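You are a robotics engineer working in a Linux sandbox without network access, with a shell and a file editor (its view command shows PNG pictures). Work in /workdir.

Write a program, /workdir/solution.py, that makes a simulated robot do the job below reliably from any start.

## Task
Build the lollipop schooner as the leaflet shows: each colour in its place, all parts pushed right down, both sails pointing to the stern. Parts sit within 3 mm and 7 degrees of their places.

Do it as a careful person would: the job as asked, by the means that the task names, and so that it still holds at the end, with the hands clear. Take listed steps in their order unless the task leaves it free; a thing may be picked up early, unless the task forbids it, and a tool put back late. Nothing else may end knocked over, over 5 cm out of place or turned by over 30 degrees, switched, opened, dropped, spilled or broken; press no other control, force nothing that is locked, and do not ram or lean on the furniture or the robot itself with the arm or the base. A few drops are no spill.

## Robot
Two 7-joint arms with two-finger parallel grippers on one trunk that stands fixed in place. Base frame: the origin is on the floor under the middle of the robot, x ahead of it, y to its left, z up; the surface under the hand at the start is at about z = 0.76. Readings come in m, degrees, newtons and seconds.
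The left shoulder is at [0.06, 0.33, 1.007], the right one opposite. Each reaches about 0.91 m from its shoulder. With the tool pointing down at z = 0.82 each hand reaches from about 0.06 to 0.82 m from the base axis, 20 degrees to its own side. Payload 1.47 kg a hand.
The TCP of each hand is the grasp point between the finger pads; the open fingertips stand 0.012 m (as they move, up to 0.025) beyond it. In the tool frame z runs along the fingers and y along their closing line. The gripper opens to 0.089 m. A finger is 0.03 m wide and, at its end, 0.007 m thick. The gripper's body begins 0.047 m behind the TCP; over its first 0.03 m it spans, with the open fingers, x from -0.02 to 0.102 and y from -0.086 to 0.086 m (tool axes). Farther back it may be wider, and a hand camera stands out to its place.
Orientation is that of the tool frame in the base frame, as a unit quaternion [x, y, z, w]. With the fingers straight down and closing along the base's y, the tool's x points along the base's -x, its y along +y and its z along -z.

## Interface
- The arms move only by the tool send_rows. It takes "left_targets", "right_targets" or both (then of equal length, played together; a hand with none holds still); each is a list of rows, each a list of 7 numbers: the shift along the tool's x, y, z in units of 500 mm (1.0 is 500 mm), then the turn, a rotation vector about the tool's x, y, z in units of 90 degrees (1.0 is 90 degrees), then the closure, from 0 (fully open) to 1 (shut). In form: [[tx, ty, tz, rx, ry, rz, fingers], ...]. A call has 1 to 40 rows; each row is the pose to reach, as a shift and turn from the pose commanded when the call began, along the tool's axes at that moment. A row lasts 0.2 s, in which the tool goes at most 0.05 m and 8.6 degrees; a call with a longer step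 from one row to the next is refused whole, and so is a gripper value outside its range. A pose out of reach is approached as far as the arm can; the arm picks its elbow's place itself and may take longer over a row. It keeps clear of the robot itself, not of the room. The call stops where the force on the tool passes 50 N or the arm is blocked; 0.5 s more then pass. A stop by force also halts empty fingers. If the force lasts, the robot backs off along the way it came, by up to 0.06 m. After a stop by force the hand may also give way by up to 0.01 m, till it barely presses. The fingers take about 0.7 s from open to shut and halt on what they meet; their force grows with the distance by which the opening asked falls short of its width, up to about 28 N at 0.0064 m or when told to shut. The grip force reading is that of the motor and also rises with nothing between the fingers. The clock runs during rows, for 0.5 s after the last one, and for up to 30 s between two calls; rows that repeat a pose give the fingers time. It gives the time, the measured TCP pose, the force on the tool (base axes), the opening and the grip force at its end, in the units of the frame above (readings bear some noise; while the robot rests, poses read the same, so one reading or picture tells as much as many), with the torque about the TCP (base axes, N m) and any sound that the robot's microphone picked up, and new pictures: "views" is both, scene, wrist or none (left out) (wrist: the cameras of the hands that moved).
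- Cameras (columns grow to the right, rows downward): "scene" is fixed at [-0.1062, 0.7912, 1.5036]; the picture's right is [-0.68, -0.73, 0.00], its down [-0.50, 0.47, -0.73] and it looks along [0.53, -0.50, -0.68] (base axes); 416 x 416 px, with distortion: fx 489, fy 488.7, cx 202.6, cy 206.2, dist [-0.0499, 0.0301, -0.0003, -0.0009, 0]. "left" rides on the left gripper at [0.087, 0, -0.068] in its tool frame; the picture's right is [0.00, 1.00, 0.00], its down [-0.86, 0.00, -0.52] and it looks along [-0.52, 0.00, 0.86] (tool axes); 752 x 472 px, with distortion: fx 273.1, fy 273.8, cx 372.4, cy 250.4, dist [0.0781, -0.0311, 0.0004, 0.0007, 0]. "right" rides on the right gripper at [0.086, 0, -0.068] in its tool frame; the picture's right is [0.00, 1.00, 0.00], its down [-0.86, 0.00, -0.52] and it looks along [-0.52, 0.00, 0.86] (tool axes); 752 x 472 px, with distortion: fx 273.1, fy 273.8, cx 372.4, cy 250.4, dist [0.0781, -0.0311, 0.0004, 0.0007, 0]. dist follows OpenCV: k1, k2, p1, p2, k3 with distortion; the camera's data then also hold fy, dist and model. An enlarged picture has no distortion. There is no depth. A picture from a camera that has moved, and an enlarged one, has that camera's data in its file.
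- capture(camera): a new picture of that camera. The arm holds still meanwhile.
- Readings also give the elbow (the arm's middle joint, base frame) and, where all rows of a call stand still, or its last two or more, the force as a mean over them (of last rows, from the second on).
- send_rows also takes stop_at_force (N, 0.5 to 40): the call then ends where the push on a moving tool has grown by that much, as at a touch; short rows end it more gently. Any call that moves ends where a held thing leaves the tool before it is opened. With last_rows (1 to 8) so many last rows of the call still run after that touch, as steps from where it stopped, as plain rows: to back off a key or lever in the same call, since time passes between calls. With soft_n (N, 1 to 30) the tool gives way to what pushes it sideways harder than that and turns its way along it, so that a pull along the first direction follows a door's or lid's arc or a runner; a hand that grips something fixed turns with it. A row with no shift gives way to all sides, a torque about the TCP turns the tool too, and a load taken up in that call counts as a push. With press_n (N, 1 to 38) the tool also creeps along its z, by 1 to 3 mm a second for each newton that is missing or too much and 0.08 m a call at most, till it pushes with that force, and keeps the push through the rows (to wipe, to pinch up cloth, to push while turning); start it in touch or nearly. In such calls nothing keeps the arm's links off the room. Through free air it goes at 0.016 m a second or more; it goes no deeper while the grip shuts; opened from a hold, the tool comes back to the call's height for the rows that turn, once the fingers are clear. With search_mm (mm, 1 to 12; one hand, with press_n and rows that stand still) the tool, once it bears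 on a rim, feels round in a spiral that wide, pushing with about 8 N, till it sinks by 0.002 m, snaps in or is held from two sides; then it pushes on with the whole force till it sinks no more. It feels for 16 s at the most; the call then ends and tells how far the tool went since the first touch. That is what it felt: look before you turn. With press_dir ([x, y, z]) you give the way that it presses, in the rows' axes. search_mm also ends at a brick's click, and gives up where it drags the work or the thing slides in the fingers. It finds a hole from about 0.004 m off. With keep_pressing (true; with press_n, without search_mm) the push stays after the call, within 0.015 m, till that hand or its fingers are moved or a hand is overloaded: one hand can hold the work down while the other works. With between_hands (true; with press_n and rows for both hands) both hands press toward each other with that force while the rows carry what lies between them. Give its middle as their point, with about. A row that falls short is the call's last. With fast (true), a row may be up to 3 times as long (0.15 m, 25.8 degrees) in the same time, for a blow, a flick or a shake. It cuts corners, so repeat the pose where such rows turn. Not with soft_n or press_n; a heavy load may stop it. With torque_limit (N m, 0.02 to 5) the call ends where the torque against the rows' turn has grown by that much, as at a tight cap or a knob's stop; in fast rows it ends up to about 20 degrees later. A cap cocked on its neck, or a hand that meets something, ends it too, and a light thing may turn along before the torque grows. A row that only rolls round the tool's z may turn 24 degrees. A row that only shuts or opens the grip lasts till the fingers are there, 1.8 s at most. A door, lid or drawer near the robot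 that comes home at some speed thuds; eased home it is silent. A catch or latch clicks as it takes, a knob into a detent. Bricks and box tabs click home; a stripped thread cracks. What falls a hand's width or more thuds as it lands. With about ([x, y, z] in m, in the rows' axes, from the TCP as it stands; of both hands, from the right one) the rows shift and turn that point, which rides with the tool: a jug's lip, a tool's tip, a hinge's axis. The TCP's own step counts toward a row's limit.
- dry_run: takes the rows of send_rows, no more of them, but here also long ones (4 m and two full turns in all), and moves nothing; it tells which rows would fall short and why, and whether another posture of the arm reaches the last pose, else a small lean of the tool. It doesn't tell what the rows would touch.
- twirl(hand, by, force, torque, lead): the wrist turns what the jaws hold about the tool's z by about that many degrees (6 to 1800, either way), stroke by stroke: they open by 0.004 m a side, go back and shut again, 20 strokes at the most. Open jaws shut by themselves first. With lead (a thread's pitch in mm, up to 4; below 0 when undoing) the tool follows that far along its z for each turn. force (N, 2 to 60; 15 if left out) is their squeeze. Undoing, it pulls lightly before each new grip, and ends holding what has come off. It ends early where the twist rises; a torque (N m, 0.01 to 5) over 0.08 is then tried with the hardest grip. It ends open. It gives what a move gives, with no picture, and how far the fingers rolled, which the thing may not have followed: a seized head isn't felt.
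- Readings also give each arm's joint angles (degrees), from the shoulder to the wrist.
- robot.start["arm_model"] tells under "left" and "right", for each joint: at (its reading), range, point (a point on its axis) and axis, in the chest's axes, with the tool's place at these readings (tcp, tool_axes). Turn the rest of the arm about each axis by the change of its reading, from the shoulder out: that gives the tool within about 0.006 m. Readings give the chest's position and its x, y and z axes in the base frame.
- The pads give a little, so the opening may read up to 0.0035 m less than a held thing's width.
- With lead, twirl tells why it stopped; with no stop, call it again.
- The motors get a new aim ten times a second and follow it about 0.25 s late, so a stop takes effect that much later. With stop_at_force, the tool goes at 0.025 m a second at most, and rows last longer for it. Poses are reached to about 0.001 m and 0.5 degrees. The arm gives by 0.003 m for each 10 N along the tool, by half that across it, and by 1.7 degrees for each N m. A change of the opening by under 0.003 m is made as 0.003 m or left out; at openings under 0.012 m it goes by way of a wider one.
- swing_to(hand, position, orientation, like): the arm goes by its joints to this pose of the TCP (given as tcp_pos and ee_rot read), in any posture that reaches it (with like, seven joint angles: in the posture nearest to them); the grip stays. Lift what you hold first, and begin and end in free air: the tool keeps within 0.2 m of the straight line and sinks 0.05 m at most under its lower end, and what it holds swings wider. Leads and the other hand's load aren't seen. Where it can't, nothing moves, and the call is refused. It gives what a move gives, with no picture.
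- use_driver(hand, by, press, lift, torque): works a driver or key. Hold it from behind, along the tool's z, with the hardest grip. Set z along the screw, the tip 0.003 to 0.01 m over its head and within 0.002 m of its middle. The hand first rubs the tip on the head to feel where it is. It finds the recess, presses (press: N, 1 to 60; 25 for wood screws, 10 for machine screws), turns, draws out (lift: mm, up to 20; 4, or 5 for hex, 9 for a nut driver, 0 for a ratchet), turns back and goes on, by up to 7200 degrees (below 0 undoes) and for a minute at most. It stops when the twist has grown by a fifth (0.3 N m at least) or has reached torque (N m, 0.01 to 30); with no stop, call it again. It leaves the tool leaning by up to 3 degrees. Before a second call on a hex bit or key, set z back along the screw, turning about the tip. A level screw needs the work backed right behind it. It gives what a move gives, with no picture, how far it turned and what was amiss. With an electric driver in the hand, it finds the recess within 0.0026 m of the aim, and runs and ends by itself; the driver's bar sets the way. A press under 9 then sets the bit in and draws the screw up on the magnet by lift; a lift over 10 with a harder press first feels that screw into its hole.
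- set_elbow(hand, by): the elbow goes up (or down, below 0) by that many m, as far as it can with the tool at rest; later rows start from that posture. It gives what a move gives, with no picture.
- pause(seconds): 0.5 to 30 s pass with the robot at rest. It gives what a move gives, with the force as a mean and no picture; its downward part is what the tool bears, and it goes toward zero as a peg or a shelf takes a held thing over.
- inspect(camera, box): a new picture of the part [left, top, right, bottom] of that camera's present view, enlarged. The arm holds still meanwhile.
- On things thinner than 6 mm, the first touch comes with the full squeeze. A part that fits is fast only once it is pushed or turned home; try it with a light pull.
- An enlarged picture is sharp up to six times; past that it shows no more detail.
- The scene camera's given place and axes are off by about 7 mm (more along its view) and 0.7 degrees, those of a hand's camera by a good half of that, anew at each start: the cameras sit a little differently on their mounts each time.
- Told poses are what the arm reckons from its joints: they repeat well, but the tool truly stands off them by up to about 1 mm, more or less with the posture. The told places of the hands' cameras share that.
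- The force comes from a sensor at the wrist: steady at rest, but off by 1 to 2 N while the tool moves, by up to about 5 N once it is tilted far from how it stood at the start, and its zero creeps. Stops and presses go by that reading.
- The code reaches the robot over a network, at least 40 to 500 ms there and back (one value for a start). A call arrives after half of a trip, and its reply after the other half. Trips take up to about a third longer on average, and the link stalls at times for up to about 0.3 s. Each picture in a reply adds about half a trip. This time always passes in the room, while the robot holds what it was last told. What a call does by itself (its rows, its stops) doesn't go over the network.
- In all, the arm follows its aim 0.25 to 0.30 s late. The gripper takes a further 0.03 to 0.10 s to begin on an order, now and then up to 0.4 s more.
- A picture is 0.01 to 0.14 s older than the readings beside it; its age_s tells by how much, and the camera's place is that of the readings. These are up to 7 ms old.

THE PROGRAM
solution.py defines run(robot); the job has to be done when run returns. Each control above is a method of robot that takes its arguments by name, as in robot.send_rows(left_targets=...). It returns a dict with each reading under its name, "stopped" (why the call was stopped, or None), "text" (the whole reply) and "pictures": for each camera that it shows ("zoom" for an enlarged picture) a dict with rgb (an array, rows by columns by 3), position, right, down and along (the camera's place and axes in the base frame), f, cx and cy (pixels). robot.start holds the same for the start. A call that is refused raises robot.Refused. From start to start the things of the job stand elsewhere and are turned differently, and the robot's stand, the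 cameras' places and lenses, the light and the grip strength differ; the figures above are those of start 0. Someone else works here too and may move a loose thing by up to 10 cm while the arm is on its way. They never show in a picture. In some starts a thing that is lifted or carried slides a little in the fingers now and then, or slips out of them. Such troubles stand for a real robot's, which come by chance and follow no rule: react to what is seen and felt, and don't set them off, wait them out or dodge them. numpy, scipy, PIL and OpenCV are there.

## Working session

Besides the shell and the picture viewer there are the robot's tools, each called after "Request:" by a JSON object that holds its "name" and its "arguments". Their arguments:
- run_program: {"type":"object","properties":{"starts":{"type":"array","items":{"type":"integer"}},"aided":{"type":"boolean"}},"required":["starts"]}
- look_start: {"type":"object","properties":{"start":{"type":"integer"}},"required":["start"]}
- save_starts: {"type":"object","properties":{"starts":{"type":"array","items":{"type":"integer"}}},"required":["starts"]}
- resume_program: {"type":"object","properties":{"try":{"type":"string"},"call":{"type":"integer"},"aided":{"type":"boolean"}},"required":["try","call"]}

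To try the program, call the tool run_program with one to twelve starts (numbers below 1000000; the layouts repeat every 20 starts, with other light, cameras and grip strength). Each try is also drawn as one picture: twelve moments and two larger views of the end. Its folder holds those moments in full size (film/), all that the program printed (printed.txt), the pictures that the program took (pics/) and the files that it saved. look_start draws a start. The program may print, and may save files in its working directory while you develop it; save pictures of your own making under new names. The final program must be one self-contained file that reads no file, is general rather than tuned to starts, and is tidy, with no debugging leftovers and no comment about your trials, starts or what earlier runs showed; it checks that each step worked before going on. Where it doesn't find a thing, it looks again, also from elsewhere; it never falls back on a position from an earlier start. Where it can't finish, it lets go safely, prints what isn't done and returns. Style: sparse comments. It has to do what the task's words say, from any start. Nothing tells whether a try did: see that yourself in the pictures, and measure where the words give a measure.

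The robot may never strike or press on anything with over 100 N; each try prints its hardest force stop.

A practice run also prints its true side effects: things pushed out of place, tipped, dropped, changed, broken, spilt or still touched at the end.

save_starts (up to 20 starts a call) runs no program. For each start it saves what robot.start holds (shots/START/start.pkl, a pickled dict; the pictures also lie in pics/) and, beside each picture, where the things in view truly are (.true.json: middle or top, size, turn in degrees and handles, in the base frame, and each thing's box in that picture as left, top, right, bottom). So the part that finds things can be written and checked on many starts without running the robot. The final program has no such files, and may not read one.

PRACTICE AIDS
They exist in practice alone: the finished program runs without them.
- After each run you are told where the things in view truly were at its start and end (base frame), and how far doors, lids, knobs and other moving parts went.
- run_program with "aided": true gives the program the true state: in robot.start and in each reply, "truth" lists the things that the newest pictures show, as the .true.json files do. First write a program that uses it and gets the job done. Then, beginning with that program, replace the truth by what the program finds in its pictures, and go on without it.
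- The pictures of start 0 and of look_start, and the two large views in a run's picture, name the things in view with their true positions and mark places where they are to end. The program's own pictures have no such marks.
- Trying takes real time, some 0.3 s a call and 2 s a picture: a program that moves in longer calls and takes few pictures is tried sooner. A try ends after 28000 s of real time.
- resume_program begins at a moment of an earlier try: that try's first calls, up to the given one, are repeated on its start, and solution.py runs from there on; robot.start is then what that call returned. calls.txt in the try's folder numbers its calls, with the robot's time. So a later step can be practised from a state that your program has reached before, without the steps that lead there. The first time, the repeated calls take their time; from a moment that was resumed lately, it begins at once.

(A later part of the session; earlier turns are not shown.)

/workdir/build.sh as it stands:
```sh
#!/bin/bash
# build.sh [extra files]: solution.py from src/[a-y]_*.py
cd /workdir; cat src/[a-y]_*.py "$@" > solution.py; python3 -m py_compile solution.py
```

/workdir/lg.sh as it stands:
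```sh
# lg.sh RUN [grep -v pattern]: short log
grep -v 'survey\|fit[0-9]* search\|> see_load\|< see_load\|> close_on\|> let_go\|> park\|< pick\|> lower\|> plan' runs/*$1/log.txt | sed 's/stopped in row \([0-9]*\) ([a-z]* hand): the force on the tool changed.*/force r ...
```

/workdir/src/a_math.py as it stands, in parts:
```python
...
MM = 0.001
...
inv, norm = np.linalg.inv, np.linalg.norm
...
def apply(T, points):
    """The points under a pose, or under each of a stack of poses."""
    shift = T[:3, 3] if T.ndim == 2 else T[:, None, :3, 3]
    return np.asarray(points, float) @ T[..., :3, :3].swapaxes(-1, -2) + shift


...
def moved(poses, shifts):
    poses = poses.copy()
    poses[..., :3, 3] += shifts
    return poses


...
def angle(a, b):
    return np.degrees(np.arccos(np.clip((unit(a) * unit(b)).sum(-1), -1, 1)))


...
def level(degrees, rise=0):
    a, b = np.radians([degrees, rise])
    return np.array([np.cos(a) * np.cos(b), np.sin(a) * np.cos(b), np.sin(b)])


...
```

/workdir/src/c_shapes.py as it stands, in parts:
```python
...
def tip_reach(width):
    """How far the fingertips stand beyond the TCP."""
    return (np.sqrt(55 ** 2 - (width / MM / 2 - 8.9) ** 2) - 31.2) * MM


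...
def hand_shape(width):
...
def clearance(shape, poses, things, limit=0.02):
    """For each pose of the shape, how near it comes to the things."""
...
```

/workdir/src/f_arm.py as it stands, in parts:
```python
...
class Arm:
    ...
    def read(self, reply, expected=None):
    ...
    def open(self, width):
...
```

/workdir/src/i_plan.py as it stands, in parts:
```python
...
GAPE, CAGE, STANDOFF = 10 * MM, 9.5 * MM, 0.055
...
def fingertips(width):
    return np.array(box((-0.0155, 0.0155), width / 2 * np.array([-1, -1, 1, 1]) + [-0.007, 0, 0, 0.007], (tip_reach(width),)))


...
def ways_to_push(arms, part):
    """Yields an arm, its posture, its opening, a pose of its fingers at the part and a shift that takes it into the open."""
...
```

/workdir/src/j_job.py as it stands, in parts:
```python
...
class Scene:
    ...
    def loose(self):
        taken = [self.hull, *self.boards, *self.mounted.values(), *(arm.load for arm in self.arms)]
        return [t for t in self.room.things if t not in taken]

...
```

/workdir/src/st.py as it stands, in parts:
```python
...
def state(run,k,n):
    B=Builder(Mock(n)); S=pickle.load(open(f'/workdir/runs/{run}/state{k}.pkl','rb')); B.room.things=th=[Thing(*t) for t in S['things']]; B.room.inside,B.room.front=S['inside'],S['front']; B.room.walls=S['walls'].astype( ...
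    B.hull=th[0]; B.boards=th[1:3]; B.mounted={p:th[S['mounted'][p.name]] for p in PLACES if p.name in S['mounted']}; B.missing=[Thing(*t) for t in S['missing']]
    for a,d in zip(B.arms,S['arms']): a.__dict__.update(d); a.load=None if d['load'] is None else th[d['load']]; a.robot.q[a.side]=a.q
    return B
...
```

View /workdir/v/a.jpg

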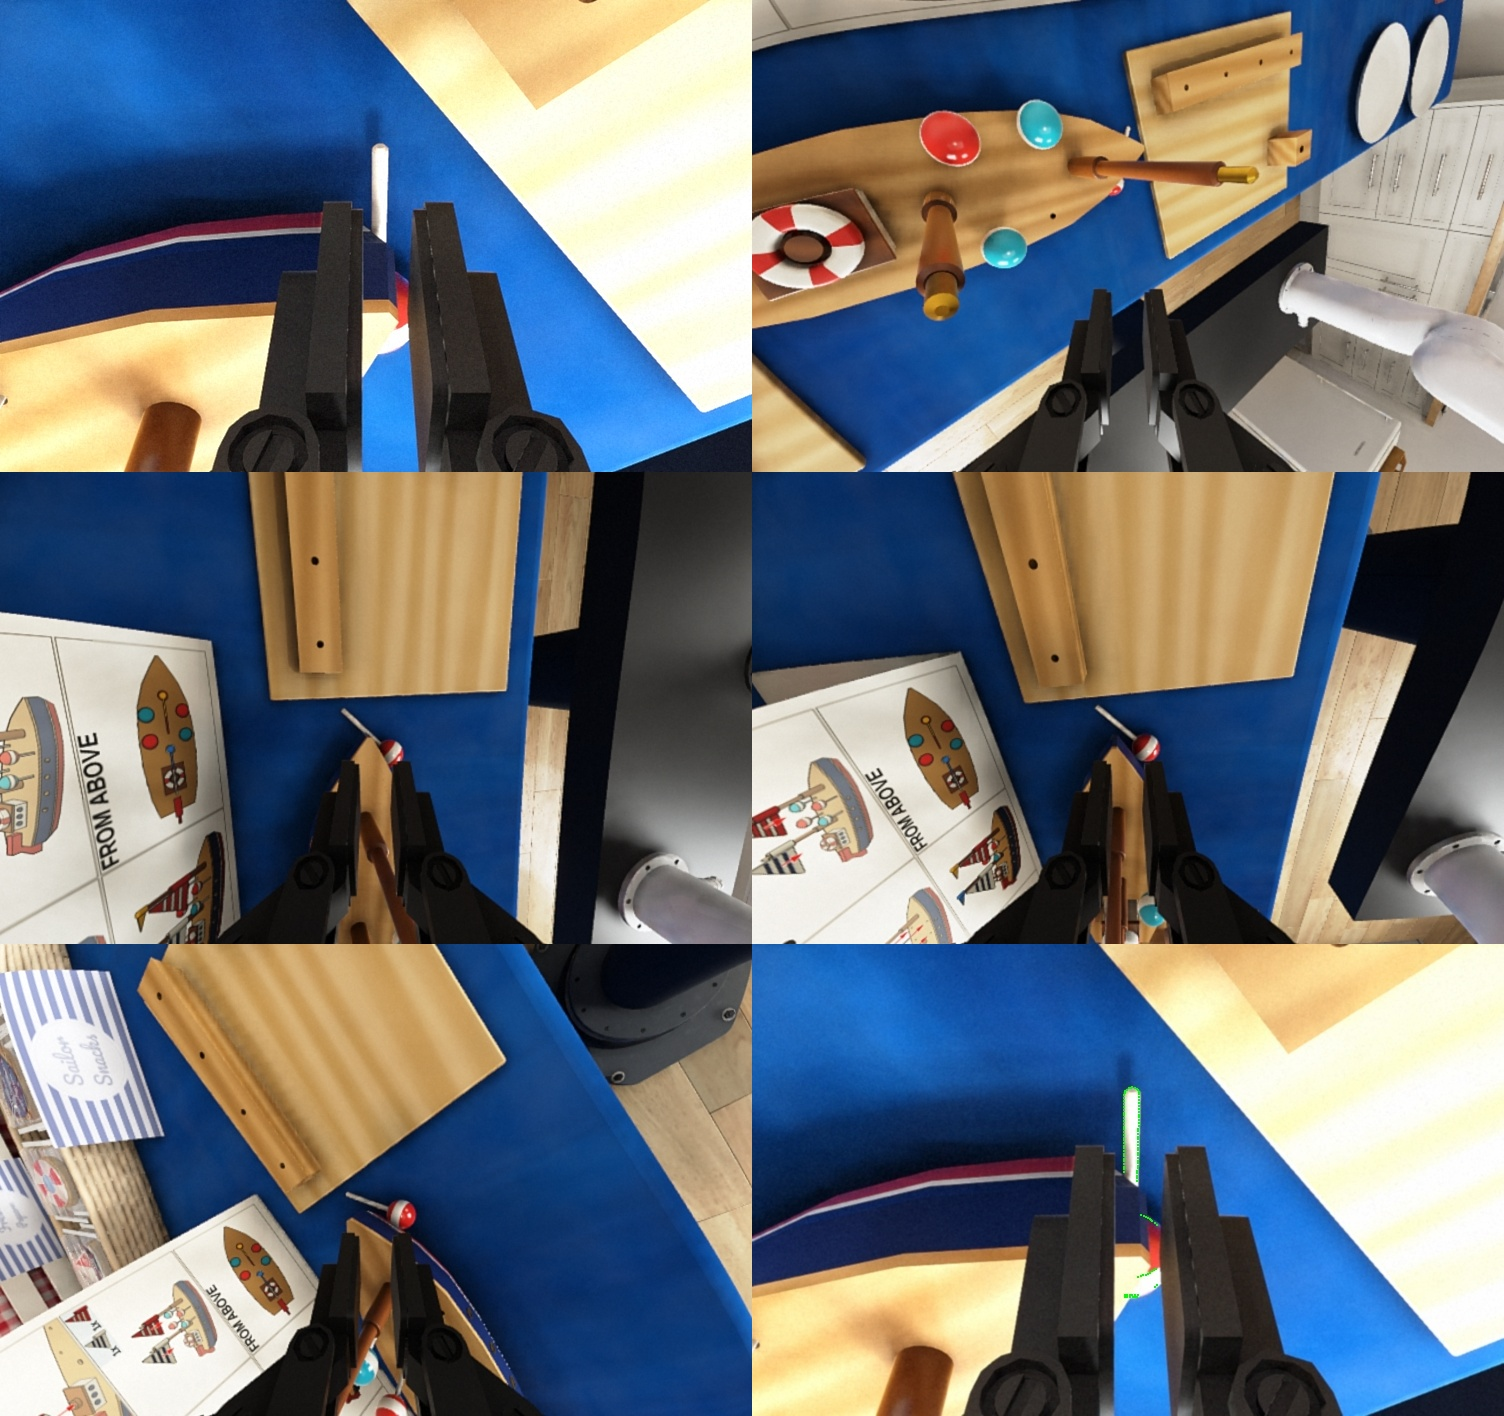

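```bash
cd /workdir; ./build.sh; export OMP_NUM_THREADS=1 OPENBLAS_NUM_THREADS=1; cat > /tmp/p.py <<'EOF'
exec(open('/workdir/src/st.py').read())
for k in (272,295):
    B=state('040_start103',k,23); part=[t for t in B.loose() if t.kind=='red lollipop'][0]; room=B.room
    print('ball',part.T[:3,3]*1e3,'axis',part.T[:3,2]*100,'in hull frame',apply(inv(B.hull.T),part.T[:3,3])*1e3,'tip',apply(inv(B.hull.T)@part.T,-0.065*Z)*1e3)
    others=[t for t in room.things if t is not part]
    print('gap',clearance(part.shape,part.T[None],others)*1e3)
    shifts = np.array([d * level(a) for d in (0.012, 0.02, 0.032, 0.048, 0.068) for a in range(0, 360, 15)])
    here = np.tile(part.T, (len(shifts), 1, 1))
    slides = [moved(here, share * shifts + 3 * MM * Z) for share in np.arange(1, 6) / 5]
    clear = np.all([room.clearance(part.shape, poses, others, MM) > 0 for poses in slides], 0)
    print(clear.reshape(5,-1)*1)
    for a in range(0,360,15):
        if not clear[a//15]: continue
        shift=0.015*level(a); s=f'{a} way.axis {level(a)@part.T[:3,2]:.2f}'
        for width,find in ((CAGE,tools_astride),(0,tools_behind)):
            tools,costs=find(part,level(a))
            if not len(tools): s+=' none'; continue
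            stages = [*np.linspace(0, shift, 4), 0.025 * Z, 0.05 * Z, shift + 0.025 * Z, shift + 0.05 * Z]
            gaps = np.array([room.clearance(hand_shape(width), moved(tools, d), others, 4 * MM) for d in stages])
            s+=f' n{len(tools)} start {gaps[0].max()*1e3:.1f} all {gaps.min(0).max()*1e3:.1f}'
        print(s)
EOF
python3 /tmp/p.py
```

```text
ball [472.5  77.  773. ] axis [-77.7  62.9  -1.1] in hull frame [150.9 -31.4 -35.8] tip [187.7  22.2 -35.1]
gap [0.6]
[[0 0 0 0 0 0 0 0 0 0 0 0 1 1 1 1 1 1 1 1 0 0 0 0]
 [0 0 0 0 0 0 0 0 0 0 0 1 1 1 1 1 1 1 1 1 1 0 0 0]
 [0 0 0 0 0 0 0 0 0 0 0 1 1 1 1 1 1 1 1 1 0 0 0 0]
 [0 0 0 0 0 0 0 0 0 0 1 1 1 1 1 1 1 1 0 0 0 0 0 0]
 [0 0 0 0 0 0 0 0 0 0 1 1 1 1 1 0 0 0 0 0 0 0 0 0]]
180 way.axis 0.78 none n384 start 0.0 all 0.0
195 way.axis 0.59 n540 start 4.0 all 3.6 n384 start 0.0 all 0.0
210 way.axis 0.36 n540 start 4.0 all 4.0 n384 start 0.0 all 0.0
225 way.axis 0.11 n540 start 4.0 all 4.0 n384 start 0.0 all 0.0
240 way.axis -0.16 n540 start 4.0 all 4.0 n384 start 0.0 all 0.0
255 way.axis -0.41 none n384 start 0.0 all 0.0
270 way.axis -0.63 none n384 start 0.0 all 0.0
285 way.axis -0.81 none n382 start 0.0 all 0.0
ball [473.4  76.5 774.1] axis [-69.4  69.8  17.8] in hull frame [150.7 -29.4 -35.2] tip [192.1  19.3 -46.7]
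gap [0.8]
[[0 0 0 0 0 0 0 0 0 1 1 1 1 1 1 1 0 0 0 0 0 0 0 0]
 [0 0 0 0 0 0 0 0 1 1 1 1 1 1 1 0 0 0 0 0 0 0 0 0]
 [0 0 0 0 0 0 0 0 0 1 1 1 1 1 0 0 0 0 0 0 0 0 0 0]
 [0 0 0 0 0 0 0 0 0 1 1 1 1 0 0 0 0 0 0 0 0 0 0 0]
 [0 0 0 0 0 0 0 0 0 1 1 1 1 0 0 0 0 0 0 0 0 0 0 0]]
135 way.axis 0.98 none n384 start 1.6 all 0.0
150 way.axis 0.95 none n384 start 4.0 all 0.0
165 way.axis 0.85 none n384 start 0.0 all 0.0
180 way.axis 0.69 n540 start 0.0 all 0.0 n384 start 0.0 all 0.0
195 way.axis 0.49 n540 start 0.0 all 0.0 n384 start 0.0 all 0.0
210 way.axis 0.25 n540 start 0.0 all 0.0 n384 start 0.0 all 0.0
225 way.axis -0.00 n540 start 0.0 all 0.0 n384 start 0.0 all 0.0
```

```bash
cd /workdir; export OMP_NUM_THREADS=1 OPENBLAS_NUM_THREADS=1; sed -n 272,288p runs/040_start103/calls.txt | cut -c1-200; cat > /tmp/p.py <<'EOF'
exec(open('/workdir/src/st.py').read())
B=state('040_start103',272,23); part=[t for t in B.loose() if t.kind=='red lollipop'][0]
for k,(arm,q,w,T,shift) in zip(range(4),ways_to_push(B.arms,part)):
    print(arm.side,w,'tip in part',apply(inv(part.T)@T,tip_reach(w)*Z)*1e3,'tip z',apply(T,fingertips(w))[:,2].min()*1e3,'shift',shift*1e3,'tilt',angle(T[:3,2],-Z))
EOF
python3 /tmp/p.py; grep -l "push" runs/03[68]*/log.txt runs/040*/log.txt | while read f; do echo $f; grep -A14 "> push" $f | grep -v "fit.* hull\|board sup\|park" | cut -c1-140 | head -30; done
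```

```text
272 503.5 s inspect
273 510.6 s swing_to
274 511.7 s swing_to
275 513.6 s swing_to
276 515.5 s swing_to
277 517.1 s swing_to
278 518.1 s send_rows
279 521.3 s swing_to
280 523.1 s swing_to
281 523.2 s inspect
282 527.0 s send_rows
283 529.5 s send_rows
284 531.7 s send_rows
285 534.6 s swing_to
286 535.7 s send_rows
287 538.1 s swing_to
288 538.2 s capture
right 0.0095 tip in part [ -0.2   0.4 -68. ] tip z 773.224703973822 shift [-30.3 -17.5   0. ] tilt 0.0
right 0.0095 tip in part [ -0.2   0.4 -68. ] tip z 773.224703973822 shift [-30.3 -17.5   0. ] tilt 0.0
right 0.0095 tip in part [ -1.6   3.1 -68. ] tip z 770.2247039738219 shift [-30.3 -17.5   0. ] tilt 0.0
right 0.0095 tip in part [ -1.6   3.1 -68. ] tip z 770.2247039738219 shift [-30.3 -17.5   0. ] tilt 0.0
runs/036_start29/log.txt
 300   564   > push  red lollipop
 303   574     fit43 look_again red lollipop sup 0.81/207 moved[ 0.  -0.4  0.2] 2.1deg err[ 0.4 -0.4 -1. ] tilt 82/80
 305   580     STOP send_rows stopped in row 7 (right hand): the force on the tool changed by as much as was asked; the commanded pose now l
 306   582   < push True  cpu 2
 306   582 > locate  red lollipop
 306   582   > look_over  [605.4 -79.4 785. ] 0.125 0
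 319   601     fit45 search red lollipop sup 0.84/444 moved[ 0.4  0.  -0.1] 0.5deg err[ 0.1  0.5 -1.2] tilt 80/80
 319   601 > plan  red lollipop fore starboard lollipop 0.002
 319   601 < plan 3.98  left cost 4.0 w26 tilts [16, 90] at[-19.6  -3.8   8.2]  cpu 1
 319   601 > mount  red lollipop fore starboard lollipop  left cost 4.0 w26 tilts [16, 90] at[-19.6  -3.8   8.2]
 319   601   > pick  red lollipop  left cost 4.0 w26 tilts [16, 90] at[-19.6  -3.8   8.2]
runs/036_start31/log.txt
 285   545   > push  red lollipop
 291   559     fit51 look_again red lollipop sup 0.77/260 moved[ 0.3 -0.6 -0.5] 3.1deg err[-0.8  1.   0.7] tilt 90/90
 294   567   < push True  cpu 1
 294   567 > locate  red lollipop
 294   567   > look_over  [ 527.2 -229.   785. ] 0.125 0
 304   582     fit53 search red lollipop sup 0.81/492 moved[ 0.2  0.2 -0.3] 0.7deg err[0.5 0.9 0.8] tilt 80/80
 304   582 > plan  red lollipop fore starboard lollipop 0.002
 304   582 < plan 2.09  right cost 2.1 w26 tilts [22, 60] at[21.5 -0.   2. ]  cpu 2
 304   582 > mount  red lollipop fore starboard lollipop  right cost 2.1 w26 tilts [22, 60] at[21.5 -0.   2. ]
 304   582   > pick  red lollipop  right cost 2.1 w26 tilts [22, 60] at[21.5 -0.   2. ]
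runs/038_start20/log.txt
 258   475   > push  red lollipop
 261   487     fit39 look_again red lollipop sup 0.74/175 moved[ 0.5 -0.7  0.4] 1.2deg err[0.6 0.  0.8] tilt 91/90
 264   497   < push True  cpu 2
 264   497 > locate  red lollipop
 264   497   > look_over  [502.6   9.  785. ] 0.125 0
 275   514     fit41 look_over teal lollipop sup 0.78/526 moved[-1.5 -0.5 -0.2] 0.4deg err[-1.3  0.6  0.8] tilt 80/80
 275   514     fit42 search red lollipop sup 0.80/441 moved[ 0.1 -0.  -0.2] 0.2deg err[-1.   0.5  0.5] tilt 78/78
 275   514 > plan  teal lollipop aft starboard lollipop 0.002
 275   514 > plan  red lollipop fore starboard lollipop 0.002
 275   514 > plan  teal lollipop aft starboard lollipop 0.0011
--
 275   514   > push  red lollipop
 279   530     fit43 look_again red lollipop sup 0.78/185 moved[2.  0.  0.1] 2.7deg err[1.  0.6 0.6] tilt 81/78
 282   541   < push True  cpu 2
 282   541 > locate  red lollipop
 282   541   > look_over  [494.   13.6 785. ] 0.125 0
 291   554     fit45 look_over teal lollipop sup 0.78/509 moved[-0.1 -0.  -0.4] 0.1deg err[-1.4  0.6  0.5] tilt 80/80
 291   554     fit46 search red lollipop sup 0.82/445 moved[-0.1 -0.1 -0.2] 0.5deg err[-1.7  0.4  0.2] tilt 81/80
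 291   554 > plan  teal lollipop aft starboard lollipop 0.002
 291   554 > plan  red lollipop fore starboard lollipop 0.002
 291   554 < plan 2.79  left cost 2.8 w26 tilts [18, 63] at[21.5 -0.9  1.8]  cpu 3
--
 318   598   > push  teal lollipop
 320   606       REFUSED swing_to it found no way there; nothing moved
 322   607       REFUSED swing_to it found no way there; nothing moved
 323   607       REFUSED swing_to it found no way there; nothing moved
 331   620     fit51 look_again teal lollipop sup 0.77/189 moved[ 0.6 -0.1  0.1] 1.0deg err[-0.8  0.5  0.6] tilt 80/80
 332   624     STOP send_rows stopped in row 14 (left hand): the force on the tool changed by as much as was asked; the commanded pose now l
 334   628   < push True  cpu 2
 334   628 > locate  teal lollipop
runs/038_start21/log.txt
 296  1164   > push  teal lollipop
 299  1199     fit58 look_again teal lollipop sup 0.61/236 moved[0.1 0.2 0. ] 2.9deg err[ 0.5 -1.5  0.1] tilt 90/90
 300  1203     STOP send_rows stopped in row 12 (right hand): the force on the tool changed by as much as was asked; the commanded pose now 
 302  1206   < push True  cpu 46
 302  1206 < free None  cpu 46
 302  1206 > plan  lifebuoy lifebuoy 0.002
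 302  1206 < plan None  cpu 18
 302  1206 > plan  lifebuoy lifebuoy 0.0011
 302  1206 < plan None  cpu 19
 302  1206 > free  lifebuoy
 302  1206   > pick  lifebuoy  left cost 2.5 w40 tilts [1] at[  0.   -0.  -18.7]
runs/038_start22/log.txt
 322   552   > push  teal lollipop
 328   565     fit45 look_again teal lollipop sup 0.77/260 moved[-0.1  0.5  0.2] 0.9deg err[-0.1  1.3  0.4] tilt 90/90
 331   574   < push True  cpu 2
 331   574 > locate  teal lollipop
 331   574   > look_over  [547.9 -24.7 785. ] 0.125 0
 342   590     fit48 search teal lollipop sup 0.82/426 moved[-0.3 -0.1 -0.2] 0.5deg err[0.1 0.9 1.5] tilt 91/90
 342   590 > plan  teal lollipop aft starboard lollipop 0.002
 342   590 < plan 2.81  left cost 2.8 w26 tilts [16, 75] at[18.4 -0.  -4.4]  cpu 3
 342   590 > mount  teal lollipop aft starboard lollipop  left cost 2.8 w26 tilts [16, 75] at[18.4 -0.  -4.4]
 342   590   > pick  teal lollipop  left cost 2.8 w26 tilts [16, 75] at[18.4 -0.  -4.4]
--
 452   785   > push  blue pennant
 461   807     fit65 look_again blue pennant sup 0.82/97 moved[-0.  -0.1  0. ] 2.4deg err[ 0.7  0.6 -0.1] tilt 1/0
 463   813     STOP send_rows stopped in row 6 (left hand): the force on the tool changed by as much as was asked; the commanded pose now li
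 464   815   < push True  cpu 4
 464   815 > locate  blue pennant
 464   815   > look_over  [449.7 585.6 785. ] 0.125 0
 476   832     fit67 search blue pennant sup 0.75/217 moved[-0.3 -0.  -0.3] 1.0deg err[0.2 0.7 0.2] tilt 19/19
 476   832 > plan  blue pennant main pennant 0.002
 476   832 > plan  blue pennant main pennant 0.0011
 476   832 < plan 3.71  left cost 3.7 w2 tilts [7, 14] at[-28.8   0.   34.6]  cpu 1
 476   832 > mount  blue pennant main pennant  left cost 3.7 w2 tilts [7, 14] at[-28.8   0.   34.6]
 476   832   > pick  blue pennant  left cost 3.7 w2 tilts [7, 14] at[-28.8   0.   34.6]
runs/038_start24/log.txt
 295   608   > push  red lollipop
 300   624     fit46 look_again red lollipop sup 0.75/198 moved[-2.4 -0.4 -0.7] 0.8deg err[-1.2 -2.   2.2] tilt 118/117
 303   634   < push True  cpu 2
 303   634 > locate  red lollipop
 303   634   > look_over  [ 488.8 -120.   785. ] 0.125 0
 314   655     fit48 search red lollipop sup 0.79/443 moved[0.5 0.2 0.2] 1.5deg err[ 0.9 -1.5  2.4] tilt 118/117
 314   655 > plan  red lollipop fore starboard lollipop 0.002
 314   655 < plan 4.66  left cost 4.7 w26 tilts [28, 90] at[-19.6   2.5  -5.4]  cpu 1
 314   655 > mount  red lollipop fore starboard lollipop  left cost 4.7 w26 tilts [28, 90] at[-19.6   2.5  -5.4]
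 314   655   > pick  red lollipop  left cost 4.7 w26 tilts [28, 90] at[-19.6   2.5  -5.4]
runs/040_start101/log.txt
 310   625   > push  teal lollipop
 310   625       noroute right
 310   625       noroute right
 317   668     fit51 look_again teal lollipop sup 0.67/171 moved[ 1.2 -3.2  2.6] 1.6deg err[ 0.  -1.6 -0.7] tilt 89/90
 317   668     TROUBLE the teal lollipop is not where it was
 317   668 > locate  teal lollipop
 317   668   > look_over  [507.  -92.6 785. ] 0.125 0
 329   690     fit53 search teal lollipop sup 0.76/418 moved[ 1.   0.3 -0.3] 2.4deg err[ 0.3 -0.1 -3. ] tilt 90/90
 329   690 > plan  teal lollipop aft starboard lollipop 0.002
 329   690 > plan  teal lollipop aft starboard lollipop 0.0011
--
 329   690   > push  teal lollipop
 332   724     fit54 look_again teal lollipop sup 0.62/138 moved[ 0.1 -0.7  0.7] 0.7deg err[ 0.5 -0.8 -2.3] tilt 90/90
 333   728     STOP send_rows stopped in row 14 (right hand): the force on the tool changed by as much as was asked; the commanded pose now 
 335   732   < push True  cpu 50
 335   732 < free None  cpu 50
 335   732 > locate  teal lollipop
 335   732   > look_over  [507.5 -91.8 785. ] 0.125 0
 345   748     fit56 search teal lollipop sup 0.77/403 moved[ 0.7  0.2 -0.1] 2.0deg err[-0.1  0.1 -2.9] tilt 90/90
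 345   748 > plan  teal lollipop aft starboard lollipop 0.002
 345   748 > plan  teal lollipop aft starboard lollipop 0.0011
 345   748 > free  teal lollipop
 345   748   > push  teal lollipop
 351   788     fit57 look_again teal lollipop sup 0.66/198 moved[-0.4  1.1  0.7] 1.2deg err[-0.5  1.2 -2.2] tilt 91/90
 354   800   < push True  cpu 53
 354   800 < free None  cpu 53
 354   800 > locate  teal lollipop
 354   800   > look_over  [506.5 -89.8 785. ] 0.125 0
 364   820     fit59 search teal lollipop sup 0.79/469 moved[ 0.6  0.1 -0.3] 0.9deg err[ 0.6  1.  -3. ] tilt 90/90
 364   820 > plan  teal lollipop aft starboard lollipop 0.002
runs/040_start103/log.txt
 272   503   > push  red lollipop
 281   523     fit43 look_again red lollipop sup 0.76/103 moved[-0.1  0.4  0.3] 0.1deg err[ 0.5 -1.   0.6] tilt 91/90
 284   532   < push True  cpu 4
 284   532 > locate  red lollipop
 284   532   > look_over  [492.5  61.  785. ] 0.125 0
 295   547     fit46 search red lollipop sup 0.85/351 moved[-0.1 -0.1  0.1] 0.4deg err[ 0.4 -0.6  0.5] tilt 80/80
 295   547 > plan  red lollipop fore starboard lollipop 0.002
 295   547 > plan  red lollipop fore starboard lollipop 0.0011
 295   547 > free  red lollipop
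 295   547   > push  red lollipop
 295   547   < push False  cpu 49
 295   547   TROUBLE the red lollipop cannot be taken
 295   547 > plan  red lollipop fore starboard lollipop 0.002
 295   547 > plan  red lollipop fore starboard lollipop 0.0011
 295   547 > free  red lollipop
 295   547   > push  red lollipop
 295   547   < push False  cpu 49
 295   547   TROUBLE the red lollipop cannot be taken
 295   547 > plan  red lollipop fore starboard lollipop 0.002
 295   547 > plan  red lollipop fore starboard lollipop 0.0011
 295   547 > free  red lollipop
 295   547   > push  red lollipop
 295   547   < push False  cpu 49
 295   547   TROUBLE the red lollipop cannot be taken
 295   547 > plan  red lollipop fore starboard lollipop 0.002
 295   547 > plan  red lollipop fore starboard lollipop 0.0011
 295   547 > free  red lollipop
 295   547   > push  red lollipop
 295   547   < push False  cpu 49
 295   547   TROUBLE the red lollipop cannot be taken
runs/040_start115/log.txt
  55   118   > push  rudder
  59   127     fit9 look_again rudder sup 0.75/192 moved[ 0.3 -0.5 -0.2] 0.6deg err[-1.2 -0.7  0.2] tilt 84/84
  61   134     STOP send_rows stopped in row 14 (right hand): the force on the tool changed by as much as was asked; the commanded pose now 
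  62   137   < push True  cpu 1
  62   137 > locate  rudder
  62   137   > look_over  [ 525.8 -263.7  785. ] 0.125 0
  71   148     fit11 look_over red lollipop sup 0.81/407 moved[ 1.2 -0.8  0.5] 0.5deg err[-0.3  0.5  0.9] tilt 81/80
  71   148     fit12 look_over teal lollipop sup 0.83/435 moved[ 0.4 -0.6  0.7] 1.2deg err[-0.3 -0.4  1.5] tilt 73/71
  71   148     fit13 look_over teal lollipop sup 0.83/499 moved[-0.4 -0.2  0.9] 0.6deg err[-1.9 -0.9  1.1] tilt 90/90
  71   148     fit14 search rudder sup 0.77/379 moved[ 0.   0.1 -0.4] 1.7deg err[-0.2 -0.1  0.3] tilt 82/84
  71   148 > plan  rudder rudder 0.002
  71   148 < plan 6.27  right cost 1.7 w38 tilts [8] at[-6.  21.  21.9]  cpu 7
```

```bash
cd /workdir; bash lg.sh 040_start101 | awk '$1>=345 && $1<=420' | grep -v "board sup\|hull sup" | cut -c1-140; bash lg.sh 040_start101 | awk '$1>=232 && $1<=262' | grep -v "board sup" | cut -c1-140; python3 - <<'EOF'
import cv2,glob,numpy as np
fs=[glob.glob(f'/workdir/runs/040_start101/ov/{k:03d}_*')[0] for k in (54,57,56)]
ims=[cv2.imread(f) for f in fs]
cv2.imwrite('/workdir/v/a.jpg',np.vstack([np.hstack([ims[0][:472,:752],ims[1][:472,:752]]),ims[2]]))
EOF
```

```text
 345 748 > free teal lollipop
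 345 748 > push teal lollipop
 346 781 < park True 
 351 788 fit57 look_again teal lollipop sup 0.66/198 moved[-0.4 1.1 0.7] 1.2deg err[-0.5 1.2 -2.2] tilt 91/90
 354 800 < push True cpu 53
 354 800 < free None cpu 53
 354 800 > locate teal lollipop
 354 800 > look_over [506.5 -89.8 785. ] 0.125 0
 355 802 < park True 
 364 820 < plan 2.23 right cost 2.2 w26 tilts [16, 75] at[17.4 -0. 10.9] 
 364 820 > mount teal lollipop aft starboard lollipop right cost 2.2 w26 tilts [16, 75] at[17.4 -0. 10.9]
 364 820 > pick teal lollipop right cost 2.2 w26 tilts [16, 75] at[17.4 -0. 10.9]
 364 820 < park True 
 367 828 fit60 look_again teal lollipop sup 0.71/254 moved[-0.1 -0.7 1.1] 1.6deg err[ 0.5 0.3 -1.9] tilt 89/90
 369 833 < close_on True width 25.6
 373 842 > insert right aft starboard lollipop 
 378 848 fit61 see_load teal lollipop sup 0.64/428 moved[1.2 0.2 0.9] 0.8deg err[0.1 2.1 2.1] tilt 0/1
 383 857 fit62 see_load teal lollipop sup 0.69/425 moved[-0.1 0.2 -0.5] 0.4deg err[-0.3 2.4 1.1] tilt 0/0
 384 861 < lower True left [-0. 0. -2.] F[ 1.6 -0.3 0.2] w25.6
 384 861 < insert True 
 386 864 > verify right aft starboard lollipop
 388 864 fit63 verify teal lollipop sup 0.77/420 moved[-0.8 0.3 -0.2] 2.7deg err[0.4 1.9 1.9] tilt 2/2
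 388 864 < verify None high -0.9 aside 1.1 twist 0.0 lean 1.8
 388 864 < plan 0.548 left cost 0.5 w3 tilts [1, 0] at[-46. 0. 46.3] 
 388 864 > mount white sail mainsail left cost 0.5 w3 tilts [1, 0] at[-46. 0. 46.3]
 388 864 > pick white sail left cost 0.5 w3 tilts [1, 0] at[-46. 0. 46.3]
 389 869 < park True 
 395 876 fit64 look_again white sail sup 0.80/163 moved[-0.1 0.3 0.1] 0.3deg err[0.4 0.4 0.9] tilt 1/1
 397 881 < close_on True width 2.8
 404 894 > insert left mainsail 
 409 902 fit65 see_load white sail sup 0.74/307 moved[-0.8 0.5 -0.2] 0.5deg err[ 0.2 -1.5 0.9] tilt 0/0
 409 902 fit65 see_load mast sup 0.63/115 moved[-0.2 -1.5 -2. ] 1.0deg err[ 0.6 -0.7 1.3] tilt 1/0
 413 908 fit66 see_load white sail sup 0.66/382 moved[-0.5 -0.3 -1. ] 0.7deg err[-0.5 -1.2 -0.6] tilt 1/1
 413 908 fit66 see_load mast sup 0.78/115 moved[ 0.1 -0.9 -0.4] 0.7deg err[ 0.6 -1.6 0.9] tilt 1/0
 414 916 STOP send_rows force row 34
 414 916 < lower True left [ 0.5 1.4 -1. ] F[ 0. -0.2 0.6] w2.8
 414 916 < insert True 
 416 920 > verify left mainsail
 419 922 fit67 verify white sail sup 0.70/349 moved[-0.5 0.4 -1.4] 0.9deg err[-0.3 -1.3 -0.8] tilt 2/1
 419 922 fit67 verify mast sup 0.70/193 moved[0. 1.2 0.8] 2.0deg err[ 0.7 -0.4 1.6] tilt 0/0
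 419 922 < verify None high -1.8 aside 0.0 twist 0.1 lean 1.7
 419 922 < plan 0.652 left cost 0.7 w3 tilts [16, 15] at[-40. 0. 65.1] 
 419 922 > mount red sail foresail left cost 0.7 w3 tilts [16, 15] at[-40. 0. 65.1]
 419 922 > pick red sail left cost 0.7 w3 tilts [16, 15] at[-40. 0. 65.1]
 420 926 < park True 
 237 454 < park True 
 240 457 fit39 look_again red lollipop sup 0.77/258 moved[2.7 0.5 1.5] 4.5deg err[ 2.1 1.9 -1.8] tilt 79/80
 242 462 < close_on True width 26.0
 248 474 > insert left fore starboard lollipop 
 250 477 noroute right
 250 477 fit40 see_load red lollipop sup 0.55/177 moved[-0.7 1.4 0.8] 3.2deg err[-1.8 1.8 -1.9] tilt 3/1
 250 477 fit40 see_load hull sup 0.83/58 moved[ 2.9 0.8 -1.2] 0.8deg err[ 0.4 1.6 -0.7] tilt 0/0
 252 486 noroute right
 252 486 fit41 see_load red lollipop sup 0.57/170 moved[ 0.4 -0.3 -0.2] 1.2deg err[-1.2 1.5 -3. ] tilt 1/4
 252 486 fit41 see_load hull sup 0.81/46 moved[ 0.5 -1. -0.3] 0.2deg err[0.9 0.6 0.2] tilt 0/0
 253 494 STOP send_rows force row 5
 254 496 STOP send_rows force row 3
 254 496 < lower False left [ 0.2 -0. 19. ] F[2.4 0.3 1.7] w26.0
 256 499 STOP send_rows force row 6
 257 500 STOP send_rows force row 3
 257 500 < lower False left [ 0.4 0. 16.5] F[ 1.8 -0.2 1.3] w26.0
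 259 502 noroute right
 259 502 fit42 see_load red lollipop sup 0.48/181 moved[-1.5 3.5 1.9] 5.4deg err[-4.5 6.1 -7.7] tilt 5/3
 259 502 fit42 see_load hull sup 0.81/45 moved[ 0.6 -0.5 -0.3] 0.4deg err[1.5 0. 0.2] tilt 0/0
 260 502 noroute right
 260 502 fit43 see_load red lollipop sup 0.47/183 moved[-1.2 3.3 1.8] 4.7deg err[-4.3 5.8 -8. ] tilt 5/3
 260 502 fit43 see_load hull sup 0.78/50 moved[-0.2 0.1 0.1] 0.3deg err[1.3 0.1 0.6] tilt 0/0
 261 502 noroute right
 261 502 fit44 see_load red lollipop sup 0.48/183 moved[-1.3 3.4 1.9] 5.0deg err[-4.3 6. -7.9] tilt 5/3
 261 502 fit44 see_load hull sup 0.78/47 moved[ 0.1 0. -0. ] 0.1deg err[1.3 0.1 0.5] tilt 0/0
 261 502 TROUBLE the red lollipop is not to be seen in the hand
 261 502 > recover 
```

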